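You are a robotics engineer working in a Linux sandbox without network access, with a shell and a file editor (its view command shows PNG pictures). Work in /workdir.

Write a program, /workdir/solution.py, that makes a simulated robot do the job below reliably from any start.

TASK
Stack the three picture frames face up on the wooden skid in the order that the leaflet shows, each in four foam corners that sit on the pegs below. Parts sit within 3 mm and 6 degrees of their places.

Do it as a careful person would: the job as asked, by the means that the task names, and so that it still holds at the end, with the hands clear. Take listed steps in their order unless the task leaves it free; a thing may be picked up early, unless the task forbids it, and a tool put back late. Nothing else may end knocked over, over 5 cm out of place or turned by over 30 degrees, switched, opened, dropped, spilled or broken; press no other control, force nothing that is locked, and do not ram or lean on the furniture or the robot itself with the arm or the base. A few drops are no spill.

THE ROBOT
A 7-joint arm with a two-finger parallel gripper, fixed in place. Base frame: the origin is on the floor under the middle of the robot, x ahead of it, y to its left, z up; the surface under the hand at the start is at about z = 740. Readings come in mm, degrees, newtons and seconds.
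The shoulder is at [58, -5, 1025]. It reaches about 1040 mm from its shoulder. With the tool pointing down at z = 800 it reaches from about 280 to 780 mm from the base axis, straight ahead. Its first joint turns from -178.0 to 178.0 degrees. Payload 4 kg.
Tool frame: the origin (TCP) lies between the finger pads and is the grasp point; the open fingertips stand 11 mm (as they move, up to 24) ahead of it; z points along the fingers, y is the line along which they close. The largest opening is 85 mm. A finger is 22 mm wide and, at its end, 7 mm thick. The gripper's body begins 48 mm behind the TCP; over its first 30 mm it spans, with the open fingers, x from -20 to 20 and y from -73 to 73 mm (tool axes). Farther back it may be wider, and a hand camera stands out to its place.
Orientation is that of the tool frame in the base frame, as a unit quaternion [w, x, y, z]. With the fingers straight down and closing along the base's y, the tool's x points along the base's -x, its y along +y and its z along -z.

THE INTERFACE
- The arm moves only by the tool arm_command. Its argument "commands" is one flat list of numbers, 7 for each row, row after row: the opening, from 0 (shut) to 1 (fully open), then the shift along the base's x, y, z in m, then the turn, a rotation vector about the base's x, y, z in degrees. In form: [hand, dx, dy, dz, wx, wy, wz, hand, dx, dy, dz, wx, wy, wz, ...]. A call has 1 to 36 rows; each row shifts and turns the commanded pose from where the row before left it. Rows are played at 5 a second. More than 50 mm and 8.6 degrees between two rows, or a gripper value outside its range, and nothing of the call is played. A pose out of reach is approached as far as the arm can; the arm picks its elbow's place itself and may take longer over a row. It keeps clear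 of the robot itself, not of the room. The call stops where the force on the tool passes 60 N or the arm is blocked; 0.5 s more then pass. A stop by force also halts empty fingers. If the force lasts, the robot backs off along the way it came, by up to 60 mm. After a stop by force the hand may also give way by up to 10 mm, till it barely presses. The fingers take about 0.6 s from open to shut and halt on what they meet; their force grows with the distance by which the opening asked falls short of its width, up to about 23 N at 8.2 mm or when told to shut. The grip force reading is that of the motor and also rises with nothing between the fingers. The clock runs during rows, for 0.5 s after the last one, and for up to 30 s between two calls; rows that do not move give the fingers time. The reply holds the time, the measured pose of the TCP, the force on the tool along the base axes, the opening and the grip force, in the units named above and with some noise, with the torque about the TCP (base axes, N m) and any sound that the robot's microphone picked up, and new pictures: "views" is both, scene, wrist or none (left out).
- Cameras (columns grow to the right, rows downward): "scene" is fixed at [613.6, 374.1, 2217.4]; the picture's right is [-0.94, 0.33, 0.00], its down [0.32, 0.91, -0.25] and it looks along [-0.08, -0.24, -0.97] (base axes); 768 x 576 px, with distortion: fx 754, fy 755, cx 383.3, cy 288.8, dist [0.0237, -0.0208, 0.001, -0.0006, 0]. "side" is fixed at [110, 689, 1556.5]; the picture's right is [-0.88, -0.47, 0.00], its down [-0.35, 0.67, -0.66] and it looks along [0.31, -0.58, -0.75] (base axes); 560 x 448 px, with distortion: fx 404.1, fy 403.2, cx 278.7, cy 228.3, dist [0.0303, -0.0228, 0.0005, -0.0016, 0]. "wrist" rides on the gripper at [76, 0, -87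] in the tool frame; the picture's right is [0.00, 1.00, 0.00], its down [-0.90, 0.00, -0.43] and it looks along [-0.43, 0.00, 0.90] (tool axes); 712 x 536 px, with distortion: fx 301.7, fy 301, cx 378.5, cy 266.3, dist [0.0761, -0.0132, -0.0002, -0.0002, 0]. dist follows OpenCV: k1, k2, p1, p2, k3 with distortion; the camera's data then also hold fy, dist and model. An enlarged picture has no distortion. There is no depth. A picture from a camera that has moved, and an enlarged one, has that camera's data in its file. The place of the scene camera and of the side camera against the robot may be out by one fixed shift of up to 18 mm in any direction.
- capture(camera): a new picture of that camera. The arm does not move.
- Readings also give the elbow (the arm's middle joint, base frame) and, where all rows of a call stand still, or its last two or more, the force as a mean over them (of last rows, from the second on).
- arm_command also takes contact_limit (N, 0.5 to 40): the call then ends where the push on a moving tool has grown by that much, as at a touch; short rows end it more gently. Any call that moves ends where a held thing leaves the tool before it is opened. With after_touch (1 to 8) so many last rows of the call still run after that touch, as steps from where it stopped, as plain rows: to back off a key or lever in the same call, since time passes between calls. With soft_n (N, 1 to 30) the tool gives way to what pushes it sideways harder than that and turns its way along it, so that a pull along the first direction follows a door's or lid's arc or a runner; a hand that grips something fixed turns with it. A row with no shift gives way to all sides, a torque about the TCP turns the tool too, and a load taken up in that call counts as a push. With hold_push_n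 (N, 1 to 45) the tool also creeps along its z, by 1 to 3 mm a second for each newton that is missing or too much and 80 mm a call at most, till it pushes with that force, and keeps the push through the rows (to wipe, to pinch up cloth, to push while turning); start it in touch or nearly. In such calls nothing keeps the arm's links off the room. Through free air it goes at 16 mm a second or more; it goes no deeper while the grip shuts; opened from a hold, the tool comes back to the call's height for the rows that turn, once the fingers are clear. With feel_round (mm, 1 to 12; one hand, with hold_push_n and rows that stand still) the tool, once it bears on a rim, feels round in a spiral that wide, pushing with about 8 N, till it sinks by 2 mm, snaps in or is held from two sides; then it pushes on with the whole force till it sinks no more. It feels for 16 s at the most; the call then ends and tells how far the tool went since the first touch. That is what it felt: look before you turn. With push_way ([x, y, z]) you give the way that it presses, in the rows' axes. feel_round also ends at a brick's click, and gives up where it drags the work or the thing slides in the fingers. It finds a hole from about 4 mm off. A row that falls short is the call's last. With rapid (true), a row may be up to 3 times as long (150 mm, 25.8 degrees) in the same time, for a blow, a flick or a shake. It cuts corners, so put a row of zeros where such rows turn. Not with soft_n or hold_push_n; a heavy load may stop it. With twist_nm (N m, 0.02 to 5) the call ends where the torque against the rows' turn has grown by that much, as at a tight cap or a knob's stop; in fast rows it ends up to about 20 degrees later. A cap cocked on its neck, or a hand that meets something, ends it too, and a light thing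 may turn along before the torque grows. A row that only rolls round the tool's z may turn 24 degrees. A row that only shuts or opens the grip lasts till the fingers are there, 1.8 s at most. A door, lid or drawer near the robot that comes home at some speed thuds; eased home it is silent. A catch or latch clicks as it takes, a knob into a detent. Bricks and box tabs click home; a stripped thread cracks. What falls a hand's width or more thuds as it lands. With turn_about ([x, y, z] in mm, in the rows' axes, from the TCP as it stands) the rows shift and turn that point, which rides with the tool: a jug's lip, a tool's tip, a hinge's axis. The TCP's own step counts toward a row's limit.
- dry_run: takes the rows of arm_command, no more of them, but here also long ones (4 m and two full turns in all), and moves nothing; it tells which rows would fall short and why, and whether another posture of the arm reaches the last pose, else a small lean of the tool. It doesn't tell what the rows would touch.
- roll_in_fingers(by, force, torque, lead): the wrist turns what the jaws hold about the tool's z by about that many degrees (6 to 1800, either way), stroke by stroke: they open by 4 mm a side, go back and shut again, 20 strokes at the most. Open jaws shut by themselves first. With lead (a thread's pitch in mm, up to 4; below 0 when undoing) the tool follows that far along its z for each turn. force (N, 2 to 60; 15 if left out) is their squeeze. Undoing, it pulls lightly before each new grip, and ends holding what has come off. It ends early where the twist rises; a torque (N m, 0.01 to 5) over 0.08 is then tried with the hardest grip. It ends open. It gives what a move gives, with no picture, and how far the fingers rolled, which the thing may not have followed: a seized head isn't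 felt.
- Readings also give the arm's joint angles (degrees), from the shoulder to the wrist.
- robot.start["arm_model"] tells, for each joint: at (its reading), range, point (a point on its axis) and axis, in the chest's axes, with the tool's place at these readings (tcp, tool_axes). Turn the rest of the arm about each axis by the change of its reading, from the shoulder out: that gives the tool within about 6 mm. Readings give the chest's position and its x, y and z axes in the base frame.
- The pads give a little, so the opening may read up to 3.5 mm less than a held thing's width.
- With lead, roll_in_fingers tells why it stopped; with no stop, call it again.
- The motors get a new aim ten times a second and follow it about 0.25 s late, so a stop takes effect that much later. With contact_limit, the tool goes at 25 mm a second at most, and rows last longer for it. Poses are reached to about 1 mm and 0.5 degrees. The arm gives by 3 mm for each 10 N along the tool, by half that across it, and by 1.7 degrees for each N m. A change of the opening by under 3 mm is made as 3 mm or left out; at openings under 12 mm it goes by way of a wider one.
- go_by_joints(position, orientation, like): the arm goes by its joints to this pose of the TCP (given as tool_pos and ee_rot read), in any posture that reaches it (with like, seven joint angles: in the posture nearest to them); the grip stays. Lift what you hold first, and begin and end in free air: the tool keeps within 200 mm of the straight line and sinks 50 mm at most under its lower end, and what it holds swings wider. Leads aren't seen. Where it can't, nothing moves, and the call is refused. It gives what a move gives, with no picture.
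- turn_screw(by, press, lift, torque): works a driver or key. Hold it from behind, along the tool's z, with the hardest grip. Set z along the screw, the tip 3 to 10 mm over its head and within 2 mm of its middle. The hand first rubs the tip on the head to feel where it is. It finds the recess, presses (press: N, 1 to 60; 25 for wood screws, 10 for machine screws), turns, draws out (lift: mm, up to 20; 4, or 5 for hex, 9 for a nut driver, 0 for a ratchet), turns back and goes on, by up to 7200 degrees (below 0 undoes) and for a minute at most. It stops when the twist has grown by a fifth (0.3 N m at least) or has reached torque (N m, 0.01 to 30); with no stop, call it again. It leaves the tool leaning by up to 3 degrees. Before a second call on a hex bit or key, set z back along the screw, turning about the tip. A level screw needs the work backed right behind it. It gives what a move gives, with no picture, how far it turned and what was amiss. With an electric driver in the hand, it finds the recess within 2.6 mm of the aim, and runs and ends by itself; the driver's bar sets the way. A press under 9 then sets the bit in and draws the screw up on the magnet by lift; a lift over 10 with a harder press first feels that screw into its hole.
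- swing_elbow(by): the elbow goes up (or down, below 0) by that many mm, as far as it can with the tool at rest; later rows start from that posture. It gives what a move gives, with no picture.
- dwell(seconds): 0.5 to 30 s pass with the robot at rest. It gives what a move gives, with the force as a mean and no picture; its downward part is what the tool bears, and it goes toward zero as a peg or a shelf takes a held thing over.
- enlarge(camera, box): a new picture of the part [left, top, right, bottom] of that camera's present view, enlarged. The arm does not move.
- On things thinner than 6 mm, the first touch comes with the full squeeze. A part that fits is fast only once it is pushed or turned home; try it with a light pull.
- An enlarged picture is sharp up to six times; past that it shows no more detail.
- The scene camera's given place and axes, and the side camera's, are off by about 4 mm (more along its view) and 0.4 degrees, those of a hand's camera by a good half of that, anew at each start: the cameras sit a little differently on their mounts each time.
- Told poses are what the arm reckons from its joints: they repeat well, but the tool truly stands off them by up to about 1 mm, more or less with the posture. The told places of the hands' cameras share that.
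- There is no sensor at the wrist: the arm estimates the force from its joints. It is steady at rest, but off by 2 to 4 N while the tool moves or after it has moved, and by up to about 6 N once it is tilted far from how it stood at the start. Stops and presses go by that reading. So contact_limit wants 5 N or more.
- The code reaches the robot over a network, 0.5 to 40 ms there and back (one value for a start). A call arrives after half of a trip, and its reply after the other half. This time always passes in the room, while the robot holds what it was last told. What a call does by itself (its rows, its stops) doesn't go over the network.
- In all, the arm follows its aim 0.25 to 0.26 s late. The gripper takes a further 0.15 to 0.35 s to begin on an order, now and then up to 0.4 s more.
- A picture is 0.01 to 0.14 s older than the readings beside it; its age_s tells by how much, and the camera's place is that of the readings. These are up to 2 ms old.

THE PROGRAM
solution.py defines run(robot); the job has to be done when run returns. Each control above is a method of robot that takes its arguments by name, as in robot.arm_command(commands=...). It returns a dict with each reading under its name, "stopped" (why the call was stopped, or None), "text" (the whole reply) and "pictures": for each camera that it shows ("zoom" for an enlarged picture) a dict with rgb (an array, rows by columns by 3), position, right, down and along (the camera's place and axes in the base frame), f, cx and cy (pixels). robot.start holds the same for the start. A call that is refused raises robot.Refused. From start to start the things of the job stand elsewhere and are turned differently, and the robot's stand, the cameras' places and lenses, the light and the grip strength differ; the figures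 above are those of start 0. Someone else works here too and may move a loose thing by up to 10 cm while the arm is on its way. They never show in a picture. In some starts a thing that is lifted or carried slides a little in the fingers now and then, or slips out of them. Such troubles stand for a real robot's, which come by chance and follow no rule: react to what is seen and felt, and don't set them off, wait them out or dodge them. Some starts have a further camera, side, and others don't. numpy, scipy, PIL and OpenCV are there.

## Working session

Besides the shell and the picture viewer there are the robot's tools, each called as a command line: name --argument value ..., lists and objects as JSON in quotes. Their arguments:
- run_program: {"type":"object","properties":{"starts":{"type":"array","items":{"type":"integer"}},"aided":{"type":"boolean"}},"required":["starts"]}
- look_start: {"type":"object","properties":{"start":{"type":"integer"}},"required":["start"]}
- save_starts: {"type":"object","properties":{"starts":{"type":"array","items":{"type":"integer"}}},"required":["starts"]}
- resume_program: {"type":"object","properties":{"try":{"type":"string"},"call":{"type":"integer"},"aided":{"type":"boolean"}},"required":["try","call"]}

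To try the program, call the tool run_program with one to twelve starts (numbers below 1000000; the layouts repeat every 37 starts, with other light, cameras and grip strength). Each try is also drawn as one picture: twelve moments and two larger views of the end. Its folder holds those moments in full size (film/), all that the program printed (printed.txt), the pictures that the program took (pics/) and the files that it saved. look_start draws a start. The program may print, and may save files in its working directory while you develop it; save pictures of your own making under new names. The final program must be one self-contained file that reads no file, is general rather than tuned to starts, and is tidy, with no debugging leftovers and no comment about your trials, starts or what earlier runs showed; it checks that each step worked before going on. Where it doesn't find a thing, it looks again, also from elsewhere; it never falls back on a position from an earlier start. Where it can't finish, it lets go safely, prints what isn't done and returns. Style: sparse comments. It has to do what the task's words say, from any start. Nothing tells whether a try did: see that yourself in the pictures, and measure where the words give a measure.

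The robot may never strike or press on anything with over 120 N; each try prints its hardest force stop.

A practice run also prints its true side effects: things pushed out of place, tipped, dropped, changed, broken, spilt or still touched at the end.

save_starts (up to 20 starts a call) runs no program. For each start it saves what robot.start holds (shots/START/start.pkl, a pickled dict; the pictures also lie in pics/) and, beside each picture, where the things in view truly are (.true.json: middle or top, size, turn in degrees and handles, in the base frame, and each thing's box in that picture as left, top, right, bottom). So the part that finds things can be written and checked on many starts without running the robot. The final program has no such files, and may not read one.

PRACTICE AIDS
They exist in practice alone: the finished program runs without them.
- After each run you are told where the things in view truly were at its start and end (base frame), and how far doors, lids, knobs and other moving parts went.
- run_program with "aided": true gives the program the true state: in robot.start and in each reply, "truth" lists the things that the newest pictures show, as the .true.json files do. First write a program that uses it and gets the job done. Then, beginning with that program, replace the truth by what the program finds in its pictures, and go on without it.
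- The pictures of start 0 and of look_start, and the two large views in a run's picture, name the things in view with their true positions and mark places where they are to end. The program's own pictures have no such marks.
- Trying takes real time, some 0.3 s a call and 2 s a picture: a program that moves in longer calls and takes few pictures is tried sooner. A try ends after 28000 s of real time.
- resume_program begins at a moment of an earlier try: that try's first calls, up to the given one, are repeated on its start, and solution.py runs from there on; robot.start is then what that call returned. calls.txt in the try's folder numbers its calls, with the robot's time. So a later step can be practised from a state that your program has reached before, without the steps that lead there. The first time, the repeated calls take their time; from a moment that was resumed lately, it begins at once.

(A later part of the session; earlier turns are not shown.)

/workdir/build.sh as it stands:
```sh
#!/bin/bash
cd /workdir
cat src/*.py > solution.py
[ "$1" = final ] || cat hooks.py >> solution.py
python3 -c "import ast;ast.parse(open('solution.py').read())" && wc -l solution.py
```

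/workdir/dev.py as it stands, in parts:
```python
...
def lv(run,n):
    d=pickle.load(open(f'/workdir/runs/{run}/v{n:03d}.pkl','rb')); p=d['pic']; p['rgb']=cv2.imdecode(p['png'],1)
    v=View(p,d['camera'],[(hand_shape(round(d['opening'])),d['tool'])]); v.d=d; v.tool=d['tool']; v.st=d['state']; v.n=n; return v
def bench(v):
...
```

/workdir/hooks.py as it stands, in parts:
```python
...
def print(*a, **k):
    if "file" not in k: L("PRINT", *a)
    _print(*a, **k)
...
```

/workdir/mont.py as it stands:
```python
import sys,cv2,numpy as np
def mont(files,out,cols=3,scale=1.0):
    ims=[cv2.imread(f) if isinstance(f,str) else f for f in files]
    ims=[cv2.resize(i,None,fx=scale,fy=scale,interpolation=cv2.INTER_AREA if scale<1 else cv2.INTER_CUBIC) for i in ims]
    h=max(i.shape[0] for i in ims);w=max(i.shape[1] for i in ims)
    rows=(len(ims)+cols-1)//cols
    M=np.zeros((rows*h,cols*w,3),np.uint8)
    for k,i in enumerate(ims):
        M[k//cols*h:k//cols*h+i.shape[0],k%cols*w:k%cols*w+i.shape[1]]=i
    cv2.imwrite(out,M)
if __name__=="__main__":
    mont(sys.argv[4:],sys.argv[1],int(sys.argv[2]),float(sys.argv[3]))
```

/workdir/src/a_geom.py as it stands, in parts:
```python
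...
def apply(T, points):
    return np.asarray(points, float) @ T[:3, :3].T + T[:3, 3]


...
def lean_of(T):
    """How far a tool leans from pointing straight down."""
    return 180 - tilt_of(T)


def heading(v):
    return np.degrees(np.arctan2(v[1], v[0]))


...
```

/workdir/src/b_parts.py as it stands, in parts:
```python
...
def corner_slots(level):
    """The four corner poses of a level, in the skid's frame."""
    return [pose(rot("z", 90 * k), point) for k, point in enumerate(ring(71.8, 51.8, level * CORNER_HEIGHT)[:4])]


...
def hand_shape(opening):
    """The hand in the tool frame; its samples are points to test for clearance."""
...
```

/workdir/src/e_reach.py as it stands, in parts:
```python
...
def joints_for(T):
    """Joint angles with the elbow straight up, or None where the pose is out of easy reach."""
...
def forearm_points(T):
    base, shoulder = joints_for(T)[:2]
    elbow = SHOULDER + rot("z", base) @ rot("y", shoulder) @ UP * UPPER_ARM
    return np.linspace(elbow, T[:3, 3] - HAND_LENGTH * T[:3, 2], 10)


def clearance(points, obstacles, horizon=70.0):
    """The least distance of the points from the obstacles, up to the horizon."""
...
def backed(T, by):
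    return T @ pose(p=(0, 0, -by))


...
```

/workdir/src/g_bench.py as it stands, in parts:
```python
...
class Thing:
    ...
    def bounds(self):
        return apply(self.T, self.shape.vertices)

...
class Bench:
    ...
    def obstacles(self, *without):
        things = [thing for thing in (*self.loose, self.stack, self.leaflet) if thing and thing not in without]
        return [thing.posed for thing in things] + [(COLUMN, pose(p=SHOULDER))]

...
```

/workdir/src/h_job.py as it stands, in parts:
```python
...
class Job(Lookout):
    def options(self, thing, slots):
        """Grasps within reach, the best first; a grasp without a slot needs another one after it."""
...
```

```bash
cd /workdir && ./build.sh && cat > t12.py <<'EOF'
from dev import *
v=lv('008_start3',110); b=bench(v); t=[t for t in b.loose if t.T[0,3]>880][0]; print(t.T[:3,3],heading(t.T[:,0]),b.leaflet.T[:3,3],heading(b.leaflet.T[:,0]))
opts=b.options(t,[corner_slots(2)[3]]); print(len(opts))
for p in opts[:40]:
    g,tool,slot=p; wide,shut=hand_shape(round(g.opening)).points,hand_shape(round(g.width)).points
    print(g.width,g.opening,round(lean_of(tool)),slot is not None,joints_for(tool).round(),round(apply(tool,shut)[:,2].min()-t.bounds[:,2].min(),1),[round(clearance(apply(backed(tool,by),wide),[t.posed]),1) for by in (0,25,70)],[round(clearance(apply(backed(tool,by),wide),b.obstacles(t)),1) for by in (0,25,70)],[round(clearance(forearm_points(backed(tool,by)),b.obstacles())-50,1) for by in (0,25,70)])
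EOF
python3 t12.py
```

```text
1657 solution.py
[914.32 260.9  737.27] 88.36787529075116 [609.44 446.03 742.05] 36.04264273637421
56
48.0 64.0 36 False [ 22.  81.   0.  22.  19.  44. -33.] 3.2 [np.float64(8.0), np.float64(8.0), np.float64(31.6)] [np.float64(-3.9), np.float64(-2.9), np.float64(-15.5)] [20.0, 20.0, 20.0]
48.0 64.0 41 False [ 22.  79.   0.  31.  28.  34. -42.] 3.2 [np.float64(8.0), np.float64(8.0), np.float64(28.0)] [np.float64(-3.6), np.float64(-8.4), np.float64(-16.9)] [20.0, 20.0, 20.0]
48.0 56.0 36 False [ 22.  81.   0.  22.  19.  44. -33.] 3.2 [np.float64(4.0), np.float64(4.0), np.float64(27.9)] [np.float64(-3.9), np.float64(-2.9), np.float64(-14.4)] [20.0, 20.0, 20.0]
48.0 64.0 41 False [ 22.  77.   0.  35.  30.  32. -44.] 3.1 [np.float64(8.0), np.float64(8.0), np.float64(28.1)] [np.float64(-8.4), np.float64(-7.4), np.float64(-21.8)] [20.0, 20.0, 20.0]
48.0 56.0 41 False [ 22.  79.   0.  31.  28.  34. -42.] 3.2 [np.float64(4.0), np.float64(4.0), np.float64(24.2)] [np.float64(-3.6), np.float64(-8.4), np.float64(-15.8)] [20.0, 20.0, 20.0]
48.0 64.0 41 False [ 22.  79.   0.  31.  28.  34. 138.] 3.2 [np.float64(8.0), np.float64(8.0), np.float64(28.0)] [np.float64(-21.1), np.float64(-9.0), np.float64(-16.9)] [20.0, 20.0, 20.0]
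48.0 64.0 36 False [ 22.  81.   0.  22.  19.  44. 147.] 3.2 [np.float64(8.0), np.float64(8.0), np.float64(31.6)] [np.float64(-15.9), np.float64(-4.5), np.float64(-15.5)] [20.0, 20.0, 20.0]
48.0 64.0 46 False [ 23.  77.   0.  40.  43.  26. -57.] 3.2 [np.float64(5.0), np.float64(8.0), np.float64(23.7)] [np.float64(-7.5), np.float64(-9.7), np.float64(-22.6)] [20.0, 20.0, 20.0]
48.0 64.0 41 False [ 22.  77.   0.  35.  30.  32. 136.] 3.1 [np.float64(8.0), np.float64(8.0), np.float64(28.1)] [np.float64(-19.3), np.float64(-7.4), np.float64(-21.8)] [20.0, 20.0, 20.0]
48.0 56.0 41 False [ 22.  77.   0.  35.  30.  32. -44.] 3.1 [np.float64(4.0), np.float64(4.0), np.float64(26.6)] [np.float64(-8.4), np.float64(-7.4), np.float64(-20.6)] [20.0, 20.0, 20.0]
48.0 64.0 46 False [ 23.  77.   0.  40.  43.  26. 123.] 3.2 [np.float64(5.0), np.float64(8.0), np.float64(23.7)] [np.float64(-23.6), np.float64(-11.2), np.float64(-22.6)] [20.0, 20.0, 20.0]
48.0 56.0 41 False [ 22.  79.   0.  31.  28.  34. 138.] 3.2 [np.float64(4.0), np.float64(4.0), np.float64(24.2)] [np.float64(-21.1), np.float64(-9.0), np.float64(-15.8)] [20.0, 20.0, 20.0]
48.0 56.0 36 False [ 22.  81.   0.  22.  19.  44. 147.] 3.2 [np.float64(4.0), np.float64(4.0), np.float64(27.9)] [np.float64(-15.9), np.float64(-4.5), np.float64(-14.4)] [20.0, 20.0, 20.0]
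15.0 31.0 31 False [ 20.  79.   0.  23.  14.  50. -28.] 13.2 [np.float64(-0.1), np.float64(8.1), np.float64(42.0)] [np.float64(4.2), np.float64(12.4), np.float64(0.8)] [20.0, 20.0, 20.0]
48.0 64.0 46 False [ 23.  76.   0.  43.  46.  24. -61.] 3.0 [np.float64(8.0), np.float64(8.0), np.float64(23.7)] [np.float64(-12.4), np.float64(-11.7), np.float64(-23.8)] [20.0, 20.0, 20.0]
48.0 56.0 46 False [ 23.  77.   0.  40.  43.  26. -57.] 3.2 [np.float64(4.0), np.float64(4.0), np.float64(22.3)] [np.float64(-7.5), np.float64(-9.7), np.float64(-21.4)] [20.0, 20.0, 20.0]
48.0 56.0 41 False [ 22.  77.   0.  35.  30.  32. 136.] 3.1 [np.float64(4.0), np.float64(4.0), np.float64(26.6)] [np.float64(-19.3), np.float64(-7.4), np.float64(-20.6)] [20.0, 20.0, 20.0]
48.0 64.0 46 False [ 23.  76.   0.  43.  46.  24. 119.] 3.0 [np.float64(8.0), np.float64(8.0), np.float64(23.7)] [np.float64(-22.6), np.float64(-11.7), np.float64(-23.8)] [20.0, 20.0, 20.0]
48.0 56.0 46 False [ 23.  77.   0.  40.  43.  26. 123.] 3.2 [np.float64(4.0), np.float64(4.0), np.float64(22.3)] [np.float64(-23.6), np.float64(-11.2), np.float64(-21.4)] [20.0, 20.0, 20.0]
48.0 64.0 51 False [ 23.  76.   0.  46.  66.  21. -81.] 3.3 [np.float64(4.8), np.float64(8.0), np.float64(19.0)] [np.float64(-10.7), np.float64(-12.9), np.float64(-27.6)] [20.0, 20.0, 20.0]
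15.0 31.0 36 False [ 21.  75.   0.  36.  22.  37. -36.] 12.9 [np.float64(-0.5), np.float64(8.1), np.float64(39.9)] [np.float64(3.1), np.float64(6.9), np.float64(-3.0)] [20.0, 20.0, 20.0]
15.0 23.0 31 False [ 20.  79.   0.  23.  14.  50. -28.] 13.2 [np.float64(-0.6), np.float64(4.1), np.float64(40.6)] [np.float64(4.2), np.float64(12.4), np.float64(1.6)] [20.0, 20.0, 20.0]
48.0 56.0 46 False [ 23.  76.   0.  43.  46.  24. -61.] 3.0 [np.float64(4.0), np.float64(4.0), np.float64(22.3)] [np.float64(-12.4), np.float64(-11.7), np.float64(-22.7)] [20.0, 20.0, 20.0]
48.0 56.0 46 False [ 23.  76.   0.  43.  46.  24. 119.] 3.0 [np.float64(4.0), np.float64(4.0), np.float64(22.3)] [np.float64(-22.6), np.float64(-11.7), np.float64(-22.7)] [20.0, 20.0, 20.0]
48.0 64.0 51 False [ 24.  75.   0.  49.  70.  21. -86.] 3.1 [np.float64(8.0), np.float64(8.0), np.float64(24.7)] [np.float64(-15.6), np.float64(-13.8), np.float64(-28.6)] [20.0, 20.0, 20.0]
48.0 56.0 51 False [ 23.  76.   0.  46.  66.  21. -81.] 3.3 [np.float64(2.9), np.float64(4.0), np.float64(17.7)] [np.float64(-10.7), np.float64(-12.9), np.float64(-26.5)] [20.0, 20.0, 20.0]
15.0 23.0 36 False [ 21.  75.   0.  36.  22.  37. -36.] 12.9 [np.float64(-0.9), np.float64(4.1), np.float64(39.4)] [np.float64(3.1), np.float64(6.9), np.float64(-2.2)] [20.0, 20.0, 20.0]
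15.0 31.0 31 False [ 20.  79.   0.  23.  14.  50. 152.] 13.2 [np.float64(-0.1), np.float64(8.1), np.float64(42.0)] [np.float64(4.2), np.float64(12.4), np.float64(0.8)] [20.0, 20.0, 20.0]
15.0 31.0 41 False [ 22.  72.   0.  45.  34.  28. -49.] 12.7 [np.float64(-0.7), np.float64(8.1), np.float64(35.9)] [np.float64(2.6), np.float64(2.2), np.float64(-7.7)] [20.0, 20.0, 20.0]
15.0 31.0 36 False [ 21.  75.   0.  36.  22.  37. 144.] 12.9 [np.float64(-0.5), np.float64(8.1), np.float64(39.9)] [np.float64(2.3), np.float64(6.9), np.float64(-3.0)] [20.0, 20.0, 20.0]
48.0 56.0 51 False [ 24.  75.   0.  49.  70.  21. -86.] 3.1 [np.float64(4.0), np.float64(4.0), np.float64(23.3)] [np.float64(-15.6), np.float64(-13.8), np.float64(-27.5)] [20.0, 20.0, 20.0]
48.0 64.0 56 False [  24.   76.    0.   51.   92.   21. -108.] 3.5 [np.float64(5.1), np.float64(8.0), np.float64(19.9)] [np.float64(-13.4), np.float64(-15.5), np.float64(-30.6)] [20.0, 20.0, 20.0]
15.0 23.0 31 False [ 20.  79.   0.  23.  14.  50. 152.] 13.2 [np.float64(-0.6), np.float64(4.1), np.float64(40.6)] [np.float64(4.2), np.float64(12.4), np.float64(1.6)] [20.0, 20.0, 20.0]
15.0 31.0 41 False [ 22.  72.   0.  45.  34.  28. 131.] 12.7 [np.float64(-0.7), np.float64(8.1), np.float64(35.9)] [np.float64(2.0), np.float64(2.2), np.float64(-7.7)] [20.0, 20.0, 20.0]
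15.0 23.0 41 False [ 22.  72.   0.  45.  34.  28. -49.] 12.7 [np.float64(-1.1), np.float64(4.1), np.float64(35.5)] [np.float64(2.6), np.float64(2.2), np.float64(-6.6)] [20.0, 20.0, 20.0]
15.0 23.0 36 False [ 21.  75.   0.  36.  22.  37. 144.] 12.9 [np.float64(-0.9), np.float64(4.1), np.float64(39.4)] [np.float64(2.3), np.float64(6.9), np.float64(-2.2)] [20.0, 20.0, 20.0]
48.0 64.0 56 False [  24.   75.    0.   54.   96.   21. -112.] 3.3 [np.float64(7.0), np.float64(8.0), np.float64(23.7)] [np.float64(-18.2), np.float64(-16.6), np.float64(-32.2)] [20.0, 20.0, 20.0]
48.0 56.0 56 False [  24.   76.    0.   51.   92.   21. -108.] 3.5 [np.float64(4.0), np.float64(4.0), np.float64(18.2)] [np.float64(-13.4), np.float64(-15.5), np.float64(-29.9)] [20.0, 20.0, 20.0]
15.0 31.0 46 False [ 22.  71.   0.  52.  54.  21. -69.] 12.7 [np.float64(-0.8), np.float64(8.1), np.float64(35.2)] [np.float64(0.3), np.float64(-0.4), np.float64(-9.3)] [20.0, 20.0, 20.0]
15.0 23.0 41 False [ 22.  72.   0.  45.  34.  28. 131.] 12.7 [np.float64(-1.1), np.float64(4.1), np.float64(35.5)] [np.float64(2.0), np.float64(2.2), np.float64(-6.6)] [20.0, 20.0, 20.0]
```

```bash
cd /workdir && cat > t13.py <<'EOF'
from dev import *
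ims=[cv2.imread(glob.glob(f'shots/{s}/pics/*scene.png')[0]) for s in range(12)]
mont(ims,'v/a.png',4,.5)
EOF
python3 t13.py; python3 - <<'EOF'
import re,glob
for f in sorted(glob.glob('/workdir/runs/008*/log.txt')):
    S=[(float(m.group(1)),float(m.group(2))) for m in re.finditer(r'fit measure_stack v \d+ sup (\S+) share (\S+)',open(f).read())][:24]
    print(f[14:25],' '.join(f'{a:.2f}' for a,b in S))
EOF
```

```text
008_start1/ 0.80 0.80 0.79 0.70 0.70 0.77 0.67 0.70 0.71 0.66 0.73 0.55 0.64 0.54 0.56 0.63 0.56
008_start2/ 0.79 0.78 0.70 0.73 0.70 0.73 0.74 0.73 0.73 0.68 0.63 0.60 0.67 0.58 0.57
008_start3/ 0.74 0.65 0.74 0.74 0.69 0.60 0.62 0.55 0.60 0.52 0.49 0.55 0.56 0.53
008_start4/ 0.81 0.73 0.76 0.73 0.70 0.76 0.70 0.72 0.75 0.63 0.55 0.56 0.66 0.54 0.52
008_start5/ 0.79 0.77 0.78 0.78 0.78 0.77 0.78 0.53 0.67 0.64 0.64 0.63 0.64 0.63 0.62 0.64 0.74 0.74 0.73 0.73 0.73 0.74 0.73 0.73
008_start6/ 0.77 0.73 0.77 0.71 0.64 0.70 0.63 0.62 0.67 0.58 0.53 0.57 0.60 0.62 0.68 0.56
```

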